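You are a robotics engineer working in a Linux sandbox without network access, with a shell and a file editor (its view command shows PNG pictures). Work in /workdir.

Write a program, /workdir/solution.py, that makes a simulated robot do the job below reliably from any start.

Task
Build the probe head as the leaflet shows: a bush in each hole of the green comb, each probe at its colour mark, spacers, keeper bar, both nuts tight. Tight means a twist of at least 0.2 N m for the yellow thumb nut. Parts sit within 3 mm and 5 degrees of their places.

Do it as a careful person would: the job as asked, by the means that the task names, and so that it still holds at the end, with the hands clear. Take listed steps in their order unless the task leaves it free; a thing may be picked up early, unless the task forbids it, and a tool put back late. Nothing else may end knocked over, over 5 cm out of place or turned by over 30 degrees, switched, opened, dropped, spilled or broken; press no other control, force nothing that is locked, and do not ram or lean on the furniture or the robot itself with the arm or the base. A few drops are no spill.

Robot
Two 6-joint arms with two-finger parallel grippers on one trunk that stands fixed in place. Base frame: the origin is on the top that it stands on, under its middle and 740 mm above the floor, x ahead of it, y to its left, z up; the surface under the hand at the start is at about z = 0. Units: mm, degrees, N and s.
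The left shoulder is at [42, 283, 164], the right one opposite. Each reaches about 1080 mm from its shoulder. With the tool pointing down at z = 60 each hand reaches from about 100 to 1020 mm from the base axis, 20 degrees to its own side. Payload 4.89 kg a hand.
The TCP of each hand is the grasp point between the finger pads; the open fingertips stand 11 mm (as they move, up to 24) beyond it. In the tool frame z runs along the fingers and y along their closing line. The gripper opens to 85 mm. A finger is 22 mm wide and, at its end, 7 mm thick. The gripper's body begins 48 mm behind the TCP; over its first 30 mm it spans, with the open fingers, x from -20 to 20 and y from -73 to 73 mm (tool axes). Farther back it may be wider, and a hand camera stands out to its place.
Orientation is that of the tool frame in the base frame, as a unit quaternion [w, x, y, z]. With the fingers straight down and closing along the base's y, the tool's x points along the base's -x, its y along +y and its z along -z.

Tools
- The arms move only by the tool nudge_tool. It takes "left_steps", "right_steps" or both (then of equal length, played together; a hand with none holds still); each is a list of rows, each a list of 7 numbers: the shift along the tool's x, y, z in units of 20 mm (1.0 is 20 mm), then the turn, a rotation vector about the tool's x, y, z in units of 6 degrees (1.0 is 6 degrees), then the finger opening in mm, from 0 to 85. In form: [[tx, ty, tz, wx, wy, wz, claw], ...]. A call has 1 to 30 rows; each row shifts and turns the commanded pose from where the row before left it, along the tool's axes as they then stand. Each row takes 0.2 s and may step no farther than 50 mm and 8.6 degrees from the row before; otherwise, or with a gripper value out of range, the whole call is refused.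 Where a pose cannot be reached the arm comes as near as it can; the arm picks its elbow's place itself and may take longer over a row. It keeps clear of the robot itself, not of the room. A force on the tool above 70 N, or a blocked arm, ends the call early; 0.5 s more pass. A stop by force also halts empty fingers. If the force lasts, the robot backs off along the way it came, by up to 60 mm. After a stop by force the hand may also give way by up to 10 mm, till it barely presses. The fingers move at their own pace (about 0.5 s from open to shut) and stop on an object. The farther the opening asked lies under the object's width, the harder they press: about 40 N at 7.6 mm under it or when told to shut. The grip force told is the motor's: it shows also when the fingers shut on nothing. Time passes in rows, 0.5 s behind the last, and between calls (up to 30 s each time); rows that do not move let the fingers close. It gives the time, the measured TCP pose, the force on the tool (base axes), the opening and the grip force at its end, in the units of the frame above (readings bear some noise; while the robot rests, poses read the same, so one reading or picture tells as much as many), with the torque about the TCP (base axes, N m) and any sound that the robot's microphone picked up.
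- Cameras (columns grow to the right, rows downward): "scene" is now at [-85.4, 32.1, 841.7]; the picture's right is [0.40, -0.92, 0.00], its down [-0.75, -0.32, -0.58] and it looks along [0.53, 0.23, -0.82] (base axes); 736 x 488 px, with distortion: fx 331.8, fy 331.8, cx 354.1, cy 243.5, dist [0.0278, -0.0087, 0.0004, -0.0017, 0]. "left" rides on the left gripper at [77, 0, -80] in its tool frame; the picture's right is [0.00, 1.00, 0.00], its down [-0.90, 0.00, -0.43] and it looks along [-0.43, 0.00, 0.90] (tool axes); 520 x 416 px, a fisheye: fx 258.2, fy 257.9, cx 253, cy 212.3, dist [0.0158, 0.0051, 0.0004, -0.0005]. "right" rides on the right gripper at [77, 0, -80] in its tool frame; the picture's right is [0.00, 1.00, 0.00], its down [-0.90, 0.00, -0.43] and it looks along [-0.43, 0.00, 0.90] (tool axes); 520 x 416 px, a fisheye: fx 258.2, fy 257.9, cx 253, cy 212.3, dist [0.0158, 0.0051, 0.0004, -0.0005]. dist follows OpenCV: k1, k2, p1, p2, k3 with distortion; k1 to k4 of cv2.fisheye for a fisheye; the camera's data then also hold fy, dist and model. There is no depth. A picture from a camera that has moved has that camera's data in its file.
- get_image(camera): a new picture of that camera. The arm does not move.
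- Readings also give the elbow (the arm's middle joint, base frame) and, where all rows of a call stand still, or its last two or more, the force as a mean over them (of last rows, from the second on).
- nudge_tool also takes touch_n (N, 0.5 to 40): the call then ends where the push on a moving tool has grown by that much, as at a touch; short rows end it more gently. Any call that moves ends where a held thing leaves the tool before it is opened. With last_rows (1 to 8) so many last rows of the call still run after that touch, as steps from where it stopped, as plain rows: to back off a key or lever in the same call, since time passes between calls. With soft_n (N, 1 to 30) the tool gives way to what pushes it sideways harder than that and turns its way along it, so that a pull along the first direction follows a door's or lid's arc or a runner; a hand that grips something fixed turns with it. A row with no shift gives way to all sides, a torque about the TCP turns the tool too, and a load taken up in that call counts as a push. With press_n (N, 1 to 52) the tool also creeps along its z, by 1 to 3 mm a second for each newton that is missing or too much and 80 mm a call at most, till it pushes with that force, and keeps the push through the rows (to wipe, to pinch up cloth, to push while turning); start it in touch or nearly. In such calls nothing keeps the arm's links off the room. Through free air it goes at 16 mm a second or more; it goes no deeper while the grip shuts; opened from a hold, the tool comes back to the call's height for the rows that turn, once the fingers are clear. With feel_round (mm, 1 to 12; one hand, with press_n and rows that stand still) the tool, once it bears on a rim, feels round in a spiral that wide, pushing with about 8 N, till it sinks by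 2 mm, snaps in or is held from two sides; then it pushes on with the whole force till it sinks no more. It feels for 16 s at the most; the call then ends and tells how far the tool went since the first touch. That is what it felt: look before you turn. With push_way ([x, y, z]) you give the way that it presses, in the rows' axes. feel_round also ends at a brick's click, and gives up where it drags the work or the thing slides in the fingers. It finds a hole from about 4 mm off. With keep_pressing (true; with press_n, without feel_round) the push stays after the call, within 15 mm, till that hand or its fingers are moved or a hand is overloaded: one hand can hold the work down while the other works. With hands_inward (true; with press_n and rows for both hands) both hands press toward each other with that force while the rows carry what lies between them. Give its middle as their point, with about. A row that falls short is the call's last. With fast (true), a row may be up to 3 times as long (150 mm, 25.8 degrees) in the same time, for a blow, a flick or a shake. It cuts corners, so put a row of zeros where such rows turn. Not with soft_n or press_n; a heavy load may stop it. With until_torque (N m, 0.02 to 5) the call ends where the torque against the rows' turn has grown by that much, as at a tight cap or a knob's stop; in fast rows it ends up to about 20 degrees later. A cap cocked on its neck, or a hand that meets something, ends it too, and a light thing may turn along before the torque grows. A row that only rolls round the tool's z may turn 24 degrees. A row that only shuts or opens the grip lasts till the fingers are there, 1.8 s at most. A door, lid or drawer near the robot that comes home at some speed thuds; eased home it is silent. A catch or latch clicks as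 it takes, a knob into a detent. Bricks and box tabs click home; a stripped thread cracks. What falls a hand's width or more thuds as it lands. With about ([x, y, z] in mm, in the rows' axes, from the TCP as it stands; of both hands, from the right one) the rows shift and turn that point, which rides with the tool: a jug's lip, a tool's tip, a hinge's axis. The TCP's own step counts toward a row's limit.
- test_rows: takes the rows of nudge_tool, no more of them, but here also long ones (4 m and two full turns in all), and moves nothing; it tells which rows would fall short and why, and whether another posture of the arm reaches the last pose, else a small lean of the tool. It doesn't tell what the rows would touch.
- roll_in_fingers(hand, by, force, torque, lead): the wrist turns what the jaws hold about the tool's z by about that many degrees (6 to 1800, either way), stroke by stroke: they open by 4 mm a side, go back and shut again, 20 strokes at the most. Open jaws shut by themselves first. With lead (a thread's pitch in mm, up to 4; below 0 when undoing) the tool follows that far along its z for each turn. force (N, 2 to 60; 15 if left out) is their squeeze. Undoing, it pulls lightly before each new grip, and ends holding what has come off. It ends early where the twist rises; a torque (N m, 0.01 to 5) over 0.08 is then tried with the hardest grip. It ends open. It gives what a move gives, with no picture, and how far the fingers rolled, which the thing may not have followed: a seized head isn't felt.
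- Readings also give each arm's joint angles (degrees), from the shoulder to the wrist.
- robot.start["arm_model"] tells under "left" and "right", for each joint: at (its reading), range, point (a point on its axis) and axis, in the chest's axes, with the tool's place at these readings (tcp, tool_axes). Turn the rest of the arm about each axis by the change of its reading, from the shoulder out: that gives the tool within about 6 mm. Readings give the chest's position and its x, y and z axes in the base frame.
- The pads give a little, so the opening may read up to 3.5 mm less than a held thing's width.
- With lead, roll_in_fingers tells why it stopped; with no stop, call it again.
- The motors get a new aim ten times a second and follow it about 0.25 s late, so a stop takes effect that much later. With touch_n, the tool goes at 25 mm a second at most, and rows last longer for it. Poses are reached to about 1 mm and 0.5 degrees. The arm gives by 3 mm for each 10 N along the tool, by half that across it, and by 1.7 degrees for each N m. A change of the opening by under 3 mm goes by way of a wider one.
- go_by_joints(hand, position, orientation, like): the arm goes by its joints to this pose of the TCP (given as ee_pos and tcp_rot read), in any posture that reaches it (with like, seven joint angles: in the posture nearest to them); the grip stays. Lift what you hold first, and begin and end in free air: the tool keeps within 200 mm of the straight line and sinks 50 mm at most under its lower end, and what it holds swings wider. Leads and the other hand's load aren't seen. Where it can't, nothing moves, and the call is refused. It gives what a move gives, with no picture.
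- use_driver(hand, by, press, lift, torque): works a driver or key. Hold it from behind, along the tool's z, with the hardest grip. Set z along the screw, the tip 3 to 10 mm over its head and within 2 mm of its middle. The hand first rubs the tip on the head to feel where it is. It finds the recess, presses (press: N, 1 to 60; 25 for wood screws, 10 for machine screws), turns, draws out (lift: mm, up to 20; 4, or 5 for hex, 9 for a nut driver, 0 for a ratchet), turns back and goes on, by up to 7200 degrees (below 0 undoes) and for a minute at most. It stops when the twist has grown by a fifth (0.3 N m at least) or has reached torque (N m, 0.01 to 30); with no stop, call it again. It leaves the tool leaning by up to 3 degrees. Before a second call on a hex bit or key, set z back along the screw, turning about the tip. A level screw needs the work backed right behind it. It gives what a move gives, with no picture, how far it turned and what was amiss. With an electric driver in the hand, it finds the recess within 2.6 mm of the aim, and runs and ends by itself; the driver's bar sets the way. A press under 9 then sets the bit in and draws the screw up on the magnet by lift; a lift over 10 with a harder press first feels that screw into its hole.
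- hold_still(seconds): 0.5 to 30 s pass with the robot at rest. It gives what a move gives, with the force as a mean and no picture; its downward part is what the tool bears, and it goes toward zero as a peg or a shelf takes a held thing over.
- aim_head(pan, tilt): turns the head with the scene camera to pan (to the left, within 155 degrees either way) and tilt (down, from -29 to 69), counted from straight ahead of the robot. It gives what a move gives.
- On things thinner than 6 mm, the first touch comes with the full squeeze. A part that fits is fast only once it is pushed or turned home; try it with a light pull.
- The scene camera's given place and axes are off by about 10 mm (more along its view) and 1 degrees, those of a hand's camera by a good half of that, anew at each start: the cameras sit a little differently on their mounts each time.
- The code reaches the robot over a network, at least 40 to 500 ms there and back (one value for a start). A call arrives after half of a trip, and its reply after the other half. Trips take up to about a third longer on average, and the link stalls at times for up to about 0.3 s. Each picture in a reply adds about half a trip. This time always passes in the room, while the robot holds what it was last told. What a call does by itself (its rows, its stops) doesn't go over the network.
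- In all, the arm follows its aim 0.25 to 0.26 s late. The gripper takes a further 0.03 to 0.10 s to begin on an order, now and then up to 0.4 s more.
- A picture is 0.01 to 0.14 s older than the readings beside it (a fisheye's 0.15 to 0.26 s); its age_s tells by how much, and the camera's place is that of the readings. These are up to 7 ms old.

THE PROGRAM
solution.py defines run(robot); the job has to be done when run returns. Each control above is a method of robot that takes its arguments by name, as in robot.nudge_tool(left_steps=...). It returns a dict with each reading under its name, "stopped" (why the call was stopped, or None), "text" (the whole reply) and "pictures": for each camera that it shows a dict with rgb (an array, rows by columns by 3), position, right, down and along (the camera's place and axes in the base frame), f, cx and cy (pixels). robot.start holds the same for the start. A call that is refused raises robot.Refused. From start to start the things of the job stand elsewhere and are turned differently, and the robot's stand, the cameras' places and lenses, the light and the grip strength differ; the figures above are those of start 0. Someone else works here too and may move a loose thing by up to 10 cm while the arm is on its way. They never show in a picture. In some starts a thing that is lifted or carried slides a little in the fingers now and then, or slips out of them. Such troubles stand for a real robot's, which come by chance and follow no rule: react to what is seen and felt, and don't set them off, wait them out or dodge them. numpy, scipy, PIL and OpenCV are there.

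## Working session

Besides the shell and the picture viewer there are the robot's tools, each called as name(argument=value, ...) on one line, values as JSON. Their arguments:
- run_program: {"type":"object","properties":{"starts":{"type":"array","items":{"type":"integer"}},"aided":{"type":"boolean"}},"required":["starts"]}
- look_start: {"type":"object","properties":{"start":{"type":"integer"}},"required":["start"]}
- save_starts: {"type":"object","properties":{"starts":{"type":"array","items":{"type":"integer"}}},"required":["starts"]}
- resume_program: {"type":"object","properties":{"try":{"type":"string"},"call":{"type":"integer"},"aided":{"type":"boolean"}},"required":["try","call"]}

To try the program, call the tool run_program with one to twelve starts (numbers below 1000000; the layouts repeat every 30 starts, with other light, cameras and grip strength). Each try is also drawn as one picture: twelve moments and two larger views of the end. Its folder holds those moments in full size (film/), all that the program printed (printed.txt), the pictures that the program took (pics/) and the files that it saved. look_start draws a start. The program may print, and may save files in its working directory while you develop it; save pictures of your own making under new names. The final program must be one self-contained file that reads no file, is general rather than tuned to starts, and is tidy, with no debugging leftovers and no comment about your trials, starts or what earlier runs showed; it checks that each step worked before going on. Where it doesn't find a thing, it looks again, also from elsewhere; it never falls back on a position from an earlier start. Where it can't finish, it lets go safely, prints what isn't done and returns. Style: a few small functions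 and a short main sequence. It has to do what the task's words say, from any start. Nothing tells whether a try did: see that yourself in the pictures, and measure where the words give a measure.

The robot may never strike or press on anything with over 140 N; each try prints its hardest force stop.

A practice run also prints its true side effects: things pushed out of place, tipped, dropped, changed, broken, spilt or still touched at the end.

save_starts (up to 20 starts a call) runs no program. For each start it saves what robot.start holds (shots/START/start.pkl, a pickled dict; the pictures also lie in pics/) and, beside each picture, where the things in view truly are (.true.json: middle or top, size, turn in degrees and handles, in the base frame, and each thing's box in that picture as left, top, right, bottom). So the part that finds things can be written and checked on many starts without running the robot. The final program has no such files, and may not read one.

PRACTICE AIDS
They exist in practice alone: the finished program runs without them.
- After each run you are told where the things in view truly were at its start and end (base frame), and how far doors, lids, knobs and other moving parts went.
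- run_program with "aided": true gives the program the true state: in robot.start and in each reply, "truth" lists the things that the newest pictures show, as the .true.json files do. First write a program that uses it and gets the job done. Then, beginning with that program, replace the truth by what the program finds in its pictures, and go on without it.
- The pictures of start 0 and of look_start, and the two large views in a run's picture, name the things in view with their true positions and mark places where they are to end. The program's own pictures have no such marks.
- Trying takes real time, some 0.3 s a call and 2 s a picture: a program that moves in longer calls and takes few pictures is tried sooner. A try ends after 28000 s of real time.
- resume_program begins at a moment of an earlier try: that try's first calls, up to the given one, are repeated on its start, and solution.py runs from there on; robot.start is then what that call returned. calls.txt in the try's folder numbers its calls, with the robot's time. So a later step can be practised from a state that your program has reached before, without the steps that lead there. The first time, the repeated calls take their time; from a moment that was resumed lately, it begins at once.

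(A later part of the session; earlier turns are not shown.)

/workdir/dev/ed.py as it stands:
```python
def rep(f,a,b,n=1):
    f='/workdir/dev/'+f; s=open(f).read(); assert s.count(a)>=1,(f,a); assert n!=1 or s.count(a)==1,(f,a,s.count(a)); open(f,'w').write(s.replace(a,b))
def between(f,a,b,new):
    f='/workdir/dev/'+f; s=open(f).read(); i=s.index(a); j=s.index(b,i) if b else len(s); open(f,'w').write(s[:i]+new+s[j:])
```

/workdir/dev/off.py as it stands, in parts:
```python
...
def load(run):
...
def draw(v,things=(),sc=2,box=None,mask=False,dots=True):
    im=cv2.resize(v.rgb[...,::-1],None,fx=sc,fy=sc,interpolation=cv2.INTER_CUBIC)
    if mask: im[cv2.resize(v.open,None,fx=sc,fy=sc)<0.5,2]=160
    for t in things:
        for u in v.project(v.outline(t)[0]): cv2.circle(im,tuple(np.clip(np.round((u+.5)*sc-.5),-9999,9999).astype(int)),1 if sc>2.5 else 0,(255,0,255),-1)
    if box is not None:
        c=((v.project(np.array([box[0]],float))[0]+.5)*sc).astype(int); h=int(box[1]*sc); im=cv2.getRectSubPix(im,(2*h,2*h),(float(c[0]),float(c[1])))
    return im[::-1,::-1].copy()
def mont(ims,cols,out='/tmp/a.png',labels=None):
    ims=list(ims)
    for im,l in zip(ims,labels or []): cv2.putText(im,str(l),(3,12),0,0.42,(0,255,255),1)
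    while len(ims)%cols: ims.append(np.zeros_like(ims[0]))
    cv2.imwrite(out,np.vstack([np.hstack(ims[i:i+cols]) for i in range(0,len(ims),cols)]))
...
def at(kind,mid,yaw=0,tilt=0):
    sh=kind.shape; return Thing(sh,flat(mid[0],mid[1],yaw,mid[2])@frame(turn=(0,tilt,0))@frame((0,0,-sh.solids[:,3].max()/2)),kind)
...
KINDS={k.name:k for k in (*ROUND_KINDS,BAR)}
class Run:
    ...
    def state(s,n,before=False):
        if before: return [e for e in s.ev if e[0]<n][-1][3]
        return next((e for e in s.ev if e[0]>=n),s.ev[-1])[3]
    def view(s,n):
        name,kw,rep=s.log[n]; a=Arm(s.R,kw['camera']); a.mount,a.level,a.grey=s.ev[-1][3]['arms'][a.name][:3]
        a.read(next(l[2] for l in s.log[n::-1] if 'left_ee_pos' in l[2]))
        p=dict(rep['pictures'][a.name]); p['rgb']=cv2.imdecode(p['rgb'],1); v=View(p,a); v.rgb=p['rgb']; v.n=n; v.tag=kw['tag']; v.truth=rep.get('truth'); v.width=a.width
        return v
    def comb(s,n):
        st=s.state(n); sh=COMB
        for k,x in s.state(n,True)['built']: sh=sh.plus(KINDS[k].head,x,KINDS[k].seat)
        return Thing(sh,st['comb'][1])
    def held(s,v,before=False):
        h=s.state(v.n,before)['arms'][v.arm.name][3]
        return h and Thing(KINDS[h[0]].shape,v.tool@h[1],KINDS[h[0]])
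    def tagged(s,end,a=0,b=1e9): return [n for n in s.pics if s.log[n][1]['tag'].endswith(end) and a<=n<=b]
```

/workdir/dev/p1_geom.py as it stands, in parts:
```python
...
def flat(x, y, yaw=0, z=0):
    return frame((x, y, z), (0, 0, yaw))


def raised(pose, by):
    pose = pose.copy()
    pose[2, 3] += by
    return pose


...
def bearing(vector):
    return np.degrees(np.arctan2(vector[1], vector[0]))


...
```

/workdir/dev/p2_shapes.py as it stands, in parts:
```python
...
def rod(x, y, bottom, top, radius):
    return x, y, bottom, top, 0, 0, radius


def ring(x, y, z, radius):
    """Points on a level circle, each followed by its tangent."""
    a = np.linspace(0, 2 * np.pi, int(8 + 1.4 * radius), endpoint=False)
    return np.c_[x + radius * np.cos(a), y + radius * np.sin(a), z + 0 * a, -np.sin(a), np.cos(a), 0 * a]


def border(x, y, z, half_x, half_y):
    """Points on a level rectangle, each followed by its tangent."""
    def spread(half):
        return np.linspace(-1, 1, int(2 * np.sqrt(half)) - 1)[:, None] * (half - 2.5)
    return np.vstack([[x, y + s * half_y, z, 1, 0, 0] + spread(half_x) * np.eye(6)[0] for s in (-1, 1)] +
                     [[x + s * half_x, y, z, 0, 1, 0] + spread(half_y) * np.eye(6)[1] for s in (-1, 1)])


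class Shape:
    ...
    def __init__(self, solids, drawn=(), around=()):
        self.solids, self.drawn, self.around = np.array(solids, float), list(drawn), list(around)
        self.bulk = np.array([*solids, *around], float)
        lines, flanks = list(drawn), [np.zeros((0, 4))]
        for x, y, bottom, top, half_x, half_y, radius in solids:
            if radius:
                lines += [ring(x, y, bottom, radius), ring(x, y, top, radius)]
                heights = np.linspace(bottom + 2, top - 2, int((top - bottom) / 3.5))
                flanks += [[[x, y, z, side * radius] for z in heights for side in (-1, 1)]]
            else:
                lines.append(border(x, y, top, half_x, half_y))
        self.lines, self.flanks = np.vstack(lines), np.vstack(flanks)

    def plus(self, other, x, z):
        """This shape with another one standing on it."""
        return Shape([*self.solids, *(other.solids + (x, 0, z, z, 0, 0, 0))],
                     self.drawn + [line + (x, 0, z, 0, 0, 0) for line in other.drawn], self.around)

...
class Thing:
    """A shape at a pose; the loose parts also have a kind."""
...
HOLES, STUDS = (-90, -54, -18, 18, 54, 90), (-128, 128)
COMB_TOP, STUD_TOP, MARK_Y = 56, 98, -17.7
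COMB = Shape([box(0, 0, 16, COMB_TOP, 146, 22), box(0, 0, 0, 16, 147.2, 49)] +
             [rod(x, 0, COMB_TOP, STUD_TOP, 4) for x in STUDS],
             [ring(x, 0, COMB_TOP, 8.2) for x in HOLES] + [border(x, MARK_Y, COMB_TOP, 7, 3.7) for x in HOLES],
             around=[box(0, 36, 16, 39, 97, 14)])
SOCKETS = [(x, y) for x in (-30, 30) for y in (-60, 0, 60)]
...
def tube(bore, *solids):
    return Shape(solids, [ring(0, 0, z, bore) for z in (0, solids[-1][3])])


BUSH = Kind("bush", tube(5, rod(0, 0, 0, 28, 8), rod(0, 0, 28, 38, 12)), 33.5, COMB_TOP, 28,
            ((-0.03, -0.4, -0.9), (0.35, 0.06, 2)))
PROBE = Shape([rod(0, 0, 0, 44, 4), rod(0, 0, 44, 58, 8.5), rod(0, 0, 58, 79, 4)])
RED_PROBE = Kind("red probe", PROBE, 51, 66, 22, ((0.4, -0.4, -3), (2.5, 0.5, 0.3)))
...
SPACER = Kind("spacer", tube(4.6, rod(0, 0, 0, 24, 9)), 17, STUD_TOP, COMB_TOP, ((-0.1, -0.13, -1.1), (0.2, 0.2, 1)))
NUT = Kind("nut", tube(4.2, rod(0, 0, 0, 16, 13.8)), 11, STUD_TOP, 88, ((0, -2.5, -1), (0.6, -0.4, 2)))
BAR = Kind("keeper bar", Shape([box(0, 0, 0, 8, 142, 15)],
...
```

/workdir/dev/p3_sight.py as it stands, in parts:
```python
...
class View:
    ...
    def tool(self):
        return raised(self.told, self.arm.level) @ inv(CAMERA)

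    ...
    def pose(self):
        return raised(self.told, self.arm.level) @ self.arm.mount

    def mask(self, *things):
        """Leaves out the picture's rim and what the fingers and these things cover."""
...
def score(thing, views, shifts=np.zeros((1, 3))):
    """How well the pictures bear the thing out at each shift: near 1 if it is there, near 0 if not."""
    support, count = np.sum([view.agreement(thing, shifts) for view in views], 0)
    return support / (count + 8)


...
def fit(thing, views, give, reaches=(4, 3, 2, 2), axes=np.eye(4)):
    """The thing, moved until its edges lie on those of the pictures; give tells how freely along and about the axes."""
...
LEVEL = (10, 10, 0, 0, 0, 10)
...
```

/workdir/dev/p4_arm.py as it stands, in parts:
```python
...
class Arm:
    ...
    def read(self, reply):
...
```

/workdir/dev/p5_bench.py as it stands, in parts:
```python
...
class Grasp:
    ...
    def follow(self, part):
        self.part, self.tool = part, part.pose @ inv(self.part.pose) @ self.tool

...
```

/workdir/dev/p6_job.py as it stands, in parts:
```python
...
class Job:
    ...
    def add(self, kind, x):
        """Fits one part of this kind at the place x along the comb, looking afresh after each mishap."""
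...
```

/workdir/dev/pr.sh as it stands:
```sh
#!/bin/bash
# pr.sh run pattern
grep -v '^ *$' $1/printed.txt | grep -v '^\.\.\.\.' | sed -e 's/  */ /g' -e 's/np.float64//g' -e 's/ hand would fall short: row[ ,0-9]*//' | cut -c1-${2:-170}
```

View /workdir/start0/pics/000_scene.png

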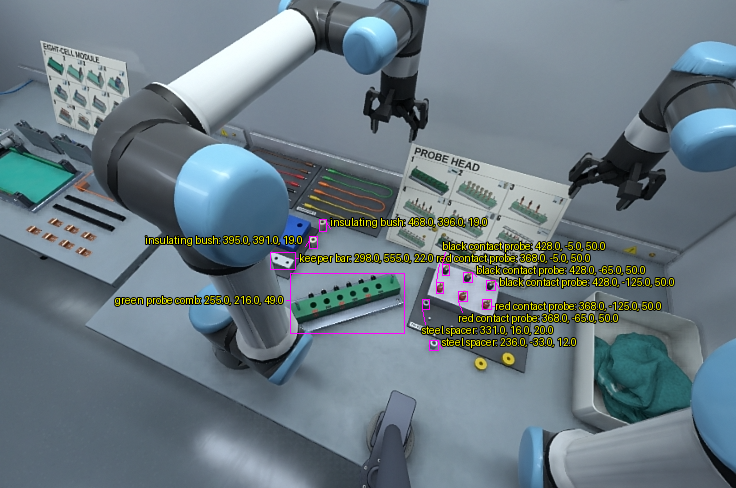

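```bash
cd /workdir; export OMP_NUM_THREADS=1; cat > /tmp/q.py <<'E'
exec(open('/workdir/dev/off.py').read())
import collections
r=Run('008_start7')
print(collections.Counter(l[0] for l in r.log))
print(collections.Counter((l[0],len(l[2].get('pictures') or {})) for l in r.log))
print(collections.Counter((l[0],l[1].get('tag','').split('/')[-1]) for l in r.log).most_common(30))
E
python /tmp/q.py; ls -la --time-style=full-iso runs/008_start7/pics | sed -n '4,5p;200p;400p;640p'; ls -la --time-style=full-iso runs/008_start7 runs/007_start0 | head -30; dev/pr.sh runs/008_start7 | grep -v "test \[" | sed -n '90,400p' | grep -v look_at_held | grep -v look_closely | cut -c1-150
```

```text
Counter({'nudge_tool': 489, 'test_rows': 354, 'get_image': 317, 'start': 1})
Counter({('nudge_tool', 0): 489, ('test_rows', 0): 354, ('get_image', 1): 317, ('start', 3): 1})
[(('test_rows', 'survey'), 268), (('nudge_tool', 'survey'), 208), (('get_image', 'survey'), 195), (('nudge_tool', 'pick'), 94), (('nudge_tool', 'aim'), 74), (('get_image', 'look_at_held'), 64), (('nudge_tool', 'insert'), 57), (('test_rows', 'fetch'), 43), (('get_image', 'pick'), 32), (('test_rows', 'insert'), 19), (('nudge_tool', 'park'), 15), (('nudge_tool', 'put_down'), 15), (('nudge_tool', 'check'), 12), (('get_image', 'check'), 12), (('test_rows', 'use'), 10), (('nudge_tool', 'use'), 10), (('get_image', 'use'), 10), (('test_rows', 'park'), 9), (('test_rows', 'put_down'), 3), (('nudge_tool', 'fetch'), 3), (('get_image', 'fetch'), 3), (('test_rows', 'overview'), 2), (('start', ''), 1), (('nudge_tool', 'overview'), 1), (('get_image', 'overview'), 1)]
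-rw-r--r-- 1 agent agent    269 1970-01-01 00:00:00.000000000 +0000 000_left.json
-rw-r--r-- 1 agent agent 269537 1970-01-01 00:00:00.000000000 +0000 000_left.png
-rw-r--r-- 1 agent agent    272 1970-01-01 00:00:00.000000000 +0000 160_left.json
-rw-r--r-- 1 agent agent    271 1970-01-01 00:00:00.000000000 +0000 543_left.json
-rw-r--r-- 1 agent agent    271 1970-01-01 00:00:00.000000000 +0000 995_right.json
runs/007_start0:
total 15352
drwxr-xr-x  4 agent agent     4096 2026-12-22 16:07:56.039205614 +0000 .
drwxr-xr-x 23 agent agent     4096 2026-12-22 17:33:27.578975163 +0000 ..
-rw-r--r--  1 agent agent     2435 1970-01-01 00:00:00.000000000 +0000 calls.txt
drwxr-xr-x  2 agent agent     4096 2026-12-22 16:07:56.007205616 +0000 film
-rw-r--r--  1 agent agent  1492388 1970-01-01 00:00:00.000000000 +0000 film.png
-rw-r--r--  1 agent agent 14172980 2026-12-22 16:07:38.639206396 +0000 log.pkl
drwxr-xr-x  2 agent agent     4096 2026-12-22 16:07:38.584666830 +0000 pics
-rw-r--r--  1 agent agent     3067 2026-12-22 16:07:38.639206396 +0000 printed.txt
-rw-r--r--  1 agent agent    20616 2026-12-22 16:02:33.663782492 +0000 solution.py

runs/008_start7:
total 100648
drwxr-xr-x  4 agent agent     4096 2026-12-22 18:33:09.698814294 +0000 .
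drwxr-xr-x 23 agent agent     4096 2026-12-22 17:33:27.578975163 +0000 ..
-rw-r--r--  1 agent agent    26492 1970-01-01 00:00:00.000000000 +0000 calls.txt
-rw-r--r--  1 agent agent  1582022 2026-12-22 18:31:54.654817664 +0000 events.pkl
drwxr-xr-x  2 agent agent     4096 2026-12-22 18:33:09.586814299 +0000 film
-rw-r--r--  1 agent agent  1456575 1970-01-01 00:00:00.000000000 +0000 film.png
-rw-r--r--  1 agent agent 99851116 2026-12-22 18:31:54.498817671 +0000 log.pkl
drwxr-xr-x  2 agent agent    20480 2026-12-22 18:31:44.332651451 +0000 pics
-rw-r--r--  1 agent agent    34628 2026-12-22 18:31:54.662817664 +0000 printed.txt
-rw-r--r--  1 agent agent    63658 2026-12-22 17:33:27.587017551 +0000 solution.py
#276 443s pick ('held [-0.4 0. 69.1] r [ 0. -0.4 0. ] s0.00', 16.7) 
#290 458s aim ('[256. 75.7 147.2] yaw -2 p 11.0', '[287. 75.7 0. ] t0 s0.63') 
 #292 462s ['insert'] nudge z 123.2 [-0.8 0.4 0.4] stopped in row 6 (right hand): TOUCH
#295 465s height_over_seat 1.6 
#295 465s add =========== red probe 54
#296 465s pick ('right', 'red probe [ 368.7 -224.7 10.6] t0 s0.47', '[ 368.7 -224.7 80.6] yaw 6 p 0.0')
#303 477s pick ('held [ 0.3 0. 70.1] r [0. 0.2 0. ] s0.00', 16.9) 
#320 497s aim ('[327.2 73.7 150.2] yaw -2 p 11.2', '[286.8 75.5 0. ] t0 s0.64') 
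 #322 502s ['insert'] nudge z 123.1 [0.3 0.1 0.4] stopped in row 7 (right hand): TOUCH
#325 504s height_over_seat 1.5 
#325 504s add =========== black probe -54
#326 504s pick ('right', 'black probe [ 428.7 -224.3 10.3] t0 s0.49', '[ 428.7 -224.3 80.3] yaw 5 p 0.0')
#334 517s pick ('held [-0.3 0. 69.8] r [0. 0.5 0. ] s0.00', 17.0) 
#350 537s aim ('[224.1 79.1 146.9] yaw -2 p 4.7', '[287.3 75.9 0. ] t0 s0.52') 
 #352 542s ['insert'] nudge z 106.2 [ 3. -0.6 0.3] stopped in row 10 (right hand): TOUCH
#355 544s height_over_seat -0.3 
#355 544s add =========== black probe 18
#356 544s pick ('right', 'black probe [ 428.8 -104.8 9.9] t0 s0.47', '[ 428.8 -104.8 79.9] yaw 23 p 0.0')
#363 556s pick ('held [-0. -0. 70.2] r [0. 0.1 0. ] s0.00', 16.8) 
#380 576s aim ('[291.4 76.4 148.4] yaw -2 p 10.3', '[286.8 76.1 0. ] t0 s0.57') 
 #382 580s ['insert'] nudge z 122.5 [ 0.5 -1. 2.3] stopped in row 7 (right hand): TOUCH
#385 583s height_over_seat 0.9 
#385 583s add =========== black probe 90
#386 583s pick ('right', 'black probe [ 428.4 -164.4 10.2] t0 s0.46', '[ 428.4 -164.4 80.2] yaw 17 p 0.0')
#394 595s pick ('held [ 0.6 -0. 69.4] r [ 0. -0.1 0. ] s0.00', 16.2) 
#410 614s aim ('[362.5 73.1 149.5] yaw -2 p 13.5', '[287.5 75.2 0. ] t0 s0.63') 
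 #412 618s ['insert'] nudge z 124.8 [0.8 0.4 0.6] stopped in row 7 (right hand): TOUCH
#415 621s height_over_seat -0.1 
#415 621s add =========== spacer -128
#416 621s pick ('right', 'spacer [ 167.9 -165. 0.2] t0 s0.64', '[ 167.9 -165. 34.2] yaw 36 p 0.0')
#424 632s pick ('held [-0.1 -0. 34. ] r [0. 0.1 0. ] s0.00', 17.1) 
Trying again: the comb is not where it was seen.
 #481 685s ['survey'] nudge z 196.7 [0.1 0.3 0.5] heard: thud | stopped in row 11 (right hand): the held thing left the tool; the commanded pose is no
Trying again: the spacer slipped out of the fingers.
#536 756s survey nuT3_74(150,-247) nuT2_70(243,-329) sp49(263,-144) ke72(298,454) buT178_37(196,80) spT94_36(448,-66) buT179_33(376,73) buT179_33(232,
#537 756s pick ('left', 'spacer [ 263.3 -144.8 8.4] t0 s0.49', '[ 263.3 -144.8 42.4] yaw -61 p 0.0')
#546 802s pick ('held [ 1.1 -0. 34.1] r [ 0. -0.1 0. ] s0.00', 17.2) 
Trying again: the comb is not where it was seen.
#600 863s survey nuT3_74(150,-247) nuT2_70(243,-329) ke79(297,455) spT91_38(59,437) buT177_33(232,79) buT178_32(304,75) buT92_32(291,591) buT178_31(26
Trying again: the comb is not where it was seen.
#603 900s put_down [ 263.1 -144.3 8.7]
#676 982s survey buT92_32(291,591) ke73(297,455) nuT2_75(150,-248) nuT5_70(243,-329) sp47(262,-143) spT87_47(118,-279) buT179_40(196,80) buT179_38(232
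#677 982s pick ('right', 'spacer [ 262.5 -143.3 8.3] t0 s0.48', '[ 262.5 -143.3 42.3] yaw 38 p 0.0')
#685 1024s pick ('held [ 0.4 -0. 33.8] r [0. 0.1 0. ] s0.00', 17.4) 
Trying again: the comb is not where it was seen.
#747 1086s survey buT92_32(291,591) ke67(298,454) nuT6_74(243,-329) nuT3_73(150,-248) spT88_53(118,-279) buT178_33(376,72) buT177_33(340,73) (105 cpu)
Trying again: the comb is not where it was seen.
#750 1121s put_down [ 263. -143.4 8.3]
 #755 1131s ['put_down'] nudge z 42.3 [ 0.4 -0.2 -0.1] stopped in row 6 (right hand): TOUCH
#812 1205s survey sp0(263,-143) nuT6_74(243,-329) nuT3_73(150,-248) spT88_53(118,-279) ke78(298,455) spT81_38(512,130) buT179_33(375,73) buT92_33(51,4
#813 1205s pick ('left', 'spacer [ 263. -143.4 8.3] t0 s0.00', '[ 263. -143.4 42.3] yaw -52 p 0.0')
#821 1250s pick ('held [ 1. 0. 33.9] r [0. 0.2 0. ] s0.00', 17.6) 
Trying again: the comb is not where it was seen.
#875 1311s survey nuT6_74(243,-329) nuT3_73(150,-248) spT88_53(118,-279) ke77(298,455) buT178_37(195,81) buT179_36(232,78) buT177_34(269,76) buT179_32
Trying again: the comb is not where it was seen.
#878 1348s put_down [ 263.5 -142.1 8.7]
 #883 1358s ['put_down'] nudge z 41.2 [ 0.3 -0.3 0.8] stopped in row 8 (left hand): TOUCH
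#952 1436s survey ke74(298,454) nuT5_74(243,-329) nuT5_73(149,-248) spT88_51(118,-279) sp48(263,-143) buT177_41(341,73) buT179_39(376,72) buT179_34(30
Trying again: the right hand cannot get at the spacer.
#1020 1530s survey ke79(298,455) nu69(150,-247) nuT3_65(244,-329) spT89_45(118,-279) sp43(263,-143) buT177_39(269,76) buT179_38(376,72) buT179_38(232,
Trying again: the right hand cannot get at the spacer.
#1084 1636s survey nu69(150,-247) nuT3_65(244,-329) spT87_45(118,-279) sp43(263,-143) ke76(298,455) buT177_37(195,81) buT179_37(232,78) buT178_34(269,
Trying again: the left hand cannot get at the spacer.
#1149 1734s survey ke74(298,454) nuT6_73(243,-329) nuT5_72(150,-248) spT88_51(118,-279) sp49(263,-143) buT178_40(341,73) buT179_39(376,72) buT178_34(3
Trying again: the right hand cannot get at the spacer.
Not done: the spacer could not be fitted.
#1160 1775s cpu 1217
```

```bash
cd /workdir; export OMP_NUM_THREADS=1; cat > /tmp/e.py <<'E'
exec(open('dev/ed.py').read())
rep('p2_shapes.py',"heights = np.linspace(bottom + 2, top - 2, int((top - bottom) / 3.5))","heights = np.linspace(bottom, top, int((top - bottom) / 3.5) + 3)[1:-1]")
E
python /tmp/e.py; time python /tmp/o.py
```

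```text
{'bush': 10, 'probe': 3, 'spacer': 3, 'nut': 1}
bush [ 8.03 11.97  5.16 29.5  38.06] 0.801
bush [ 8.04 11.98  5.16 30.5  38.22] 0.805
probe [ 8.47  3.25  2.32 44.31 56.5  78.   79.89] 0.608
probe [ 8.58  2.75  2.32 44.27 55.5  79.   79.44] 0.657
spacer [ 8.86  4.55 -0.77 23.92] 0.772
spacer [ 8.81  4.56 -1.03 23.86] 0.772
nut [13.77  4.3   5.5  16.03] 0.877
nut [13.79  4.32  6.5  16.02] 0.881
real	0m25.531s
user	0m22.640s
sys	0m1.128s
```

```bash
cd /workdir; export OMP_NUM_THREADS=1; python - <<'E'
import json,glob
seen=set()
for f in glob.glob('shots/*/pics/*.true.json')[:12]:
    d=json.load(open(f))
    for t in (d if isinstance(d,list) else d.get('things',d)):
        if t['name'] not in seen: seen.add(t['name']); print({k:v for k,v in t.items() if k!='box'})
E
```

```text
{'name': 'green probe comb', 'centre': [288.0, 232.0, 49.0], 'size': [296.0, 100.0, 98.0], 'yaw': 6.0, 'tilt': 0, 'foot_top_z': [0.0, 98.0]}
{'name': 'insulating bush', 'centre': [346.0, 568.0, 27.0], 'size': [24.0, 24.0, 38.0], 'yaw': 98.0, 'tilt': 0, 'foot_top_z': [8.0, 46.0]}
{'name': 'red contact probe', 'centre': [368.0, -55.0, 50.0], 'size': [17.0, 17.0, 80.0], 'yaw': -90.0, 'tilt': 0, 'foot_top_z': [10.0, 90.0]}
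{'name': 'black contact probe', 'centre': [428.0, -55.0, 50.0], 'size': [17.0, 17.0, 80.0], 'yaw': -90.0, 'tilt': 0, 'foot_top_z': [10.0, 90.0]}
{'name': 'keeper bar', 'centre': [298.0, 505.0, 22.0], 'size': [284.0, 30.0, 8.0], 'yaw': -90.0, 'tilt': 0, 'foot_top_z': [18.0, 26.0]}
{'name': 'steel spacer', 'centre': [106.0, 1.0, 12.0], 'size': [18.0, 18.0, 24.0], 'yaw': 66.0, 'tilt': 0, 'foot_top_z': [0.0, 24.0]}
```

View /tmp/a.png

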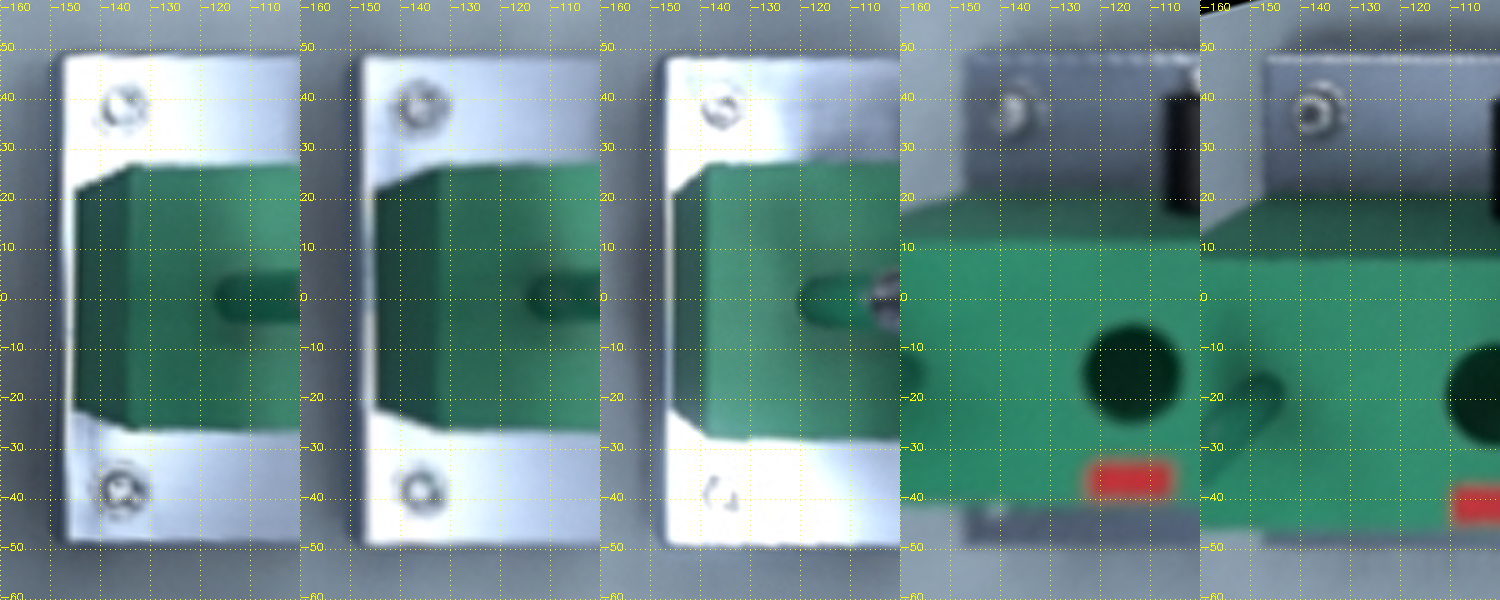

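```bash
cd /workdir; export OMP_NUM_THREADS=1; cat > /tmp/e.py <<'E'
exec(open('dev/ed.py').read())
rep('p2_shapes.py',"""[border(x, MARK_Y, COMB_TOP, 7, 3.7) for x in HOLES],
""","""[border(x, MARK_Y, COMB_TOP, 7, 3.7) for x in HOLES] +
             [border(0, 0, 16, 146, 22)] + [ring(x, y, 16, 4.5) for x in (-136.5, 136.5) for y in (-38, 38)],
""")
rep('p2_shapes.py',"rod(0, 0, 58, 79, 4)])","rod(0, 0, 58, 77, 4), rod(0, 0, 77, 80, 2.4)])")
rep('p2_shapes.py',"tube(4.2, rod(0, 0, 0, 16, 13.8))","tube(4.2, rod(0, 0, 0, 4, 9), rod(0, 0, 4, 16, 13.8))")
E
python /tmp/e.py; cat > /tmp/q.py <<'E'
exec(open('/workdir/dev/off.py').read())
r=Run('008_start7')
ims=[]
for n in (249,338,427):
    n=next(m for m in r.pics if m>=n); v=r.view(n); h=r.held(v,True); c=r.comb(n)
    h0=[e for e in r.ev if e[0]<n and e[1]=='pick' and e[2]=='out'][-1][3]['arms'][v.arm.name][3]
    h=Thing(KINDS[h0[0]].shape,v.tool@h0[1],KINDS[h0[0]])
    s=np.arange(-2,14,1.); print(n,h0[0],score(h,[v],s[:,None]*(0,0,-1)))
    h=h.at(raised(h.pose,-s[score(h,[v],s[:,None]*(0,0,-1)).argmax()]))
    c=fit(c,[v.mask(h)],LEVEL); print(c.score)
    ims.append(draw(v,[h,c],4,(h.middle,75)))
    ims.append(draw(v,[],4,(h.middle,75)))
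mont(ims[::2]+ims[1::2],3)
E
python /tmp/q.py
```

```text
249 red probe [0.3  0.3  0.26 0.23 0.17 0.14 0.12 0.09 0.09 0.08 0.07 0.08 0.08 0.1  0.13 0.14]
0.6131922948720698
340 black probe [0.2  0.27 0.27 0.19 0.11 0.06 0.07 0.09 0.07 0.07 0.08 0.11 0.14 0.14 0.16 0.15]
0.5057032117337107
427 spacer [ 0.08  0.23  0.39  0.43  0.29  0.1   0.01 -0.02 -0.01 -0.01 -0.01 -0.02 -0.03 -0.02 -0.03 -0.03]
0.3755372984807806
```

View /tmp/a.png

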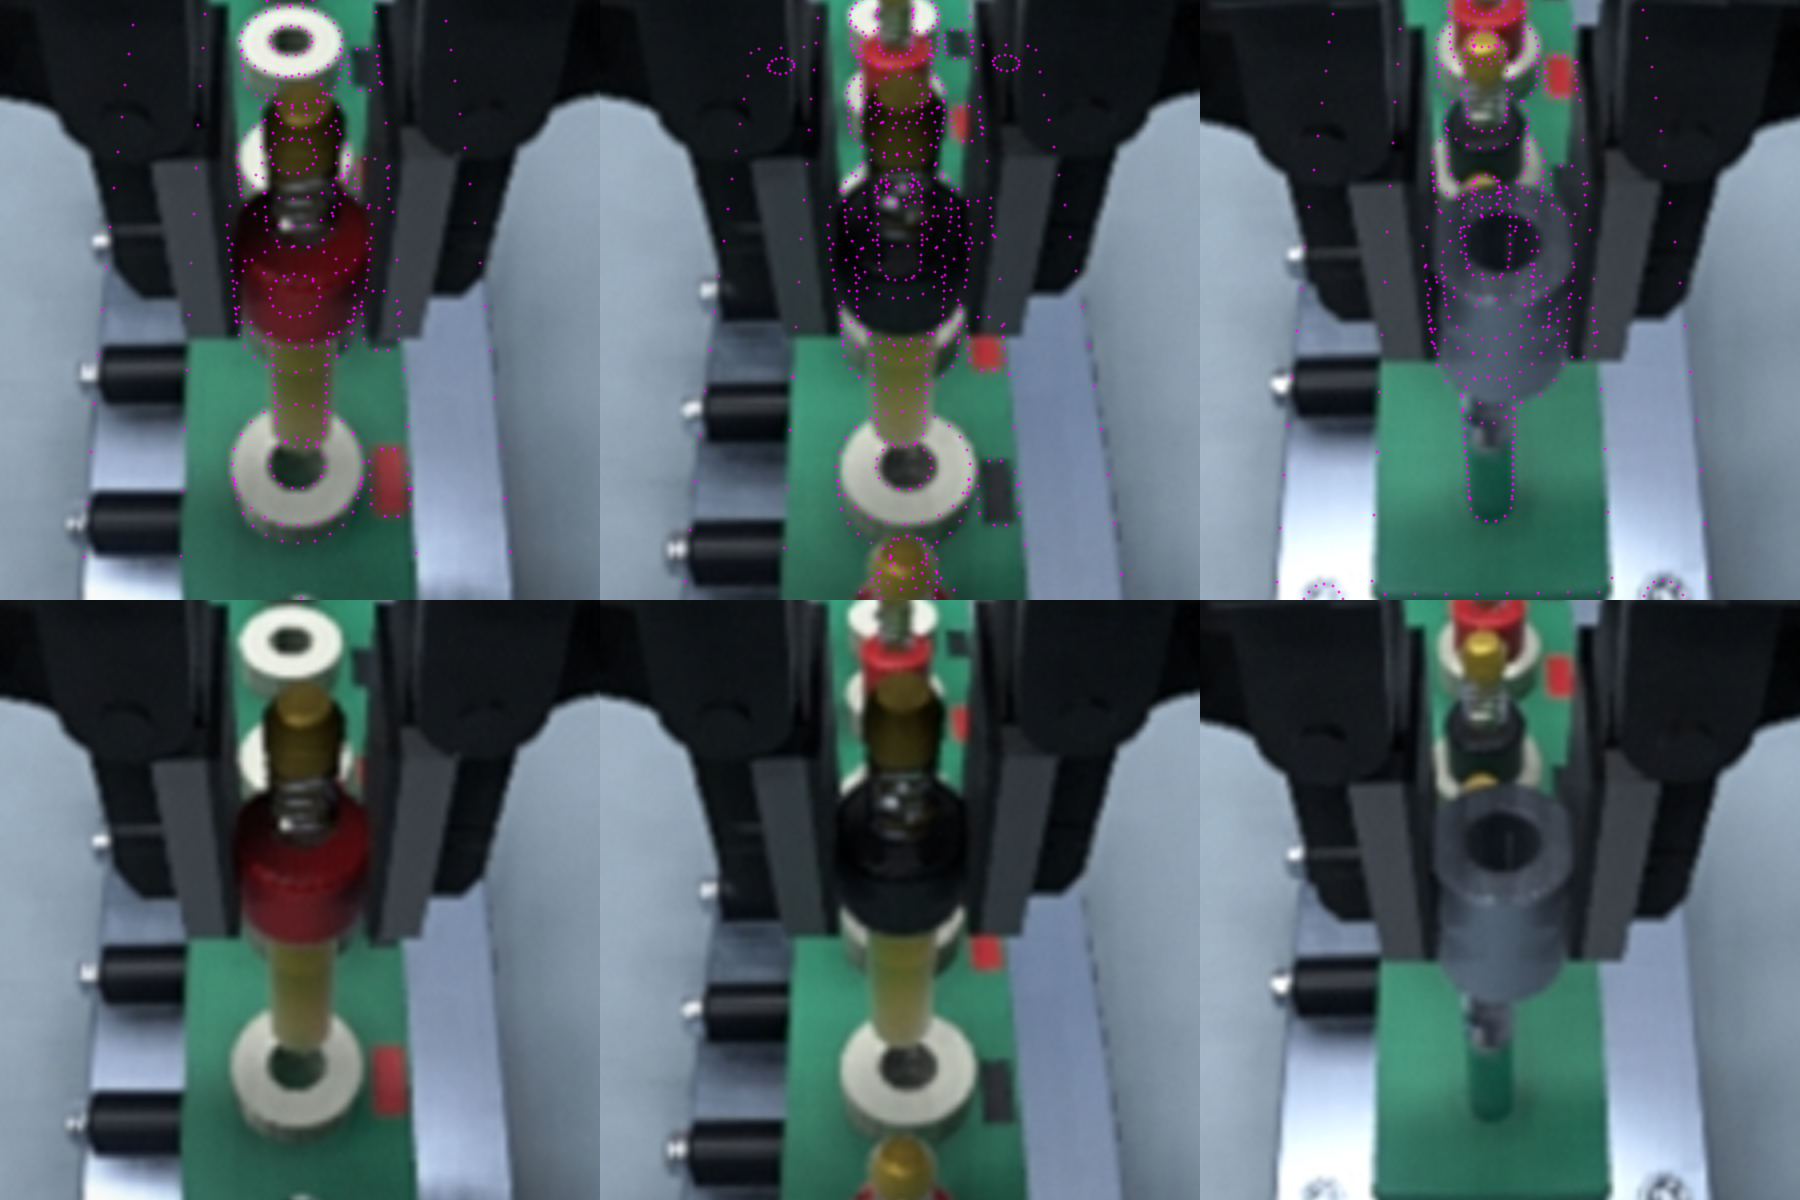

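```bash
cd /workdir; export OMP_NUM_THREADS=1; cat > /tmp/q.py <<'E'
exec(open('/workdir/dev/off.py').read())
import copy
r=Run('008_start7')
def cover(s,o,x,z):
    s=copy.copy(s); s.solids=np.vstack([s.solids,o.solids+(x,0,z,z,0,0,0)]); return s
ns=r.tagged('look_at_held',240,900)[::3]+r.tagged('check',240)
for n in ns:
    v=r.view(n); st=r.state(n,True)
    if 'check' not in v.tag:
        h0=[e for e in r.ev if e[0]<n and e[1]=='pick' and e[2]=='out'][-1][3]['arms'][v.arm.name][3]
        v.mask(Thing(KINDS[h0[0]].shape,v.tool@h0[1],KINDS[h0[0]]))
    out=[]
    for mode in range(3):
        sh=COMB
        for k,x in st['built']:
            K=KINDS[k]; sh=sh.plus(K.head,x,K.seat) if mode==0 or mode==1 and K is BUSH else cover(sh,K.head,x,K.seat)
        c=follow(Thing(sh,flat(286.5,76.5,-2)),[v],LEVEL,5); out.append('%6.1f %5.1f %5.2f s%.2f'%(*c.pose[:2,3],bearing(c.pose[:,0]),c.score))
    t=[t for t in v.truth or [] if 'comb' in t['name']]
    print(n,v.arm.name[0],v.tag[-12:].ljust(12),' | '.join(out),t and t[0]['centre'][:2])
E
python /tmp/q.py
```

```text
249 r look_at_held  286.9  76.1 -2.19 s0.61 |  286.9  76.1 -2.19 s0.61 |  287.5  75.7 -2.33 s0.53 [286.0, 76.0]
257 r look_at_held  287.1  76.3 -2.12 s0.62 |  287.1  76.3 -2.12 s0.62 |  287.3  75.6 -2.42 s0.54 [286.0, 76.0]
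282 r look_at_held  287.0  75.9 -2.23 s0.61 |  287.1  75.8 -2.19 s0.64 |  287.2  76.0 -2.16 s0.61 [286.0, 76.0]
289 r look_at_held  286.9  75.7 -2.25 s0.61 |  287.0  75.7 -2.21 s0.65 |  287.1  75.9 -2.18 s0.61 [286.0, 76.0]
312 r look_at_held  286.6  75.9 -1.89 s0.64 |  286.6  75.9 -1.86 s0.72 |  287.2  76.0 -2.17 s0.68 [286.0, 76.0]
337 r look_at_held  286.9  76.0 -2.36 s0.55 |  287.2  76.0 -2.30 s0.60 |  286.9  75.9 -2.34 s0.60 [286.0, 76.0]
345 r look_at_held  287.3  76.1 -2.22 s0.52 |  287.4  76.0 -2.19 s0.57 |  287.5  76.1 -2.16 s0.59 [286.0, 76.0]
369 r look_at_held  286.4  76.1 -2.38 s0.59 |  286.5  76.1 -2.30 s0.67 |  286.9  75.9 -2.17 s0.66 [286.0, 76.0]
378 r look_at_held  286.8  76.1 -2.36 s0.58 |  286.8  76.1 -2.33 s0.65 |  287.1  75.9 -2.23 s0.64 [286.0, 76.0]
403 r look_at_held  286.7  75.3 -2.04 s0.60 |  286.7  75.4 -2.00 s0.65 |  286.7  75.4 -2.19 s0.62 [286.0, 76.0]
427 r look_at_held  287.4  76.0 -2.21 s0.37 |  287.3  76.1 -2.17 s0.49 |  287.3  76.4 -2.12 s0.55 [286.0, 76.0]
606 l look_at_held  286.5  76.3 -1.63 s0.35 |  286.5  76.3 -1.63 s0.35 |  286.5  76.3 -1.63 s0.35 [286.0, 76.0]
753 r look_at_held  287.1  78.8 -1.75 s0.44 |  287.1  78.6 -1.76 s0.44 |  286.0  78.6 -1.27 s0.45 [286.0, 76.0]
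881 l look_at_held  286.5  76.4 -2.19 s0.34 |  286.5  76.4 -2.19 s0.34 |  286.5  76.4 -2.19 s0.34 [286.0, 76.0]
267 r add/check     287.0  76.0 -2.16 s0.57 |  287.0  76.0 -2.16 s0.57 |  287.3  76.1 -2.19 s0.55 [286.0, 76.0]
295 r add/check     286.8  76.0 -2.28 s0.60 |  287.0  75.9 -2.20 s0.62 |  287.1  75.8 -2.24 s0.61 [286.0, 76.0]
325 r add/check     287.0  75.7 -2.07 s0.61 |  287.0  75.7 -2.09 s0.65 |  287.2  75.9 -2.27 s0.69 [286.0, 76.0]
355 r add/check     287.0  76.3 -2.26 s0.48 |  286.9  76.3 -2.26 s0.52 |  287.1  76.2 -2.26 s0.54 [286.0, 76.0]
385 r add/check     286.8  76.1 -2.35 s0.53 |  287.1  76.0 -2.26 s0.59 |  287.1  75.9 -2.21 s0.65 [286.0, 76.0]
415 r add/check     287.0  75.5 -2.24 s0.49 |  287.1  75.2 -2.05 s0.52 |  286.8  75.3 -2.20 s0.54 [286.0, 76.0]
```

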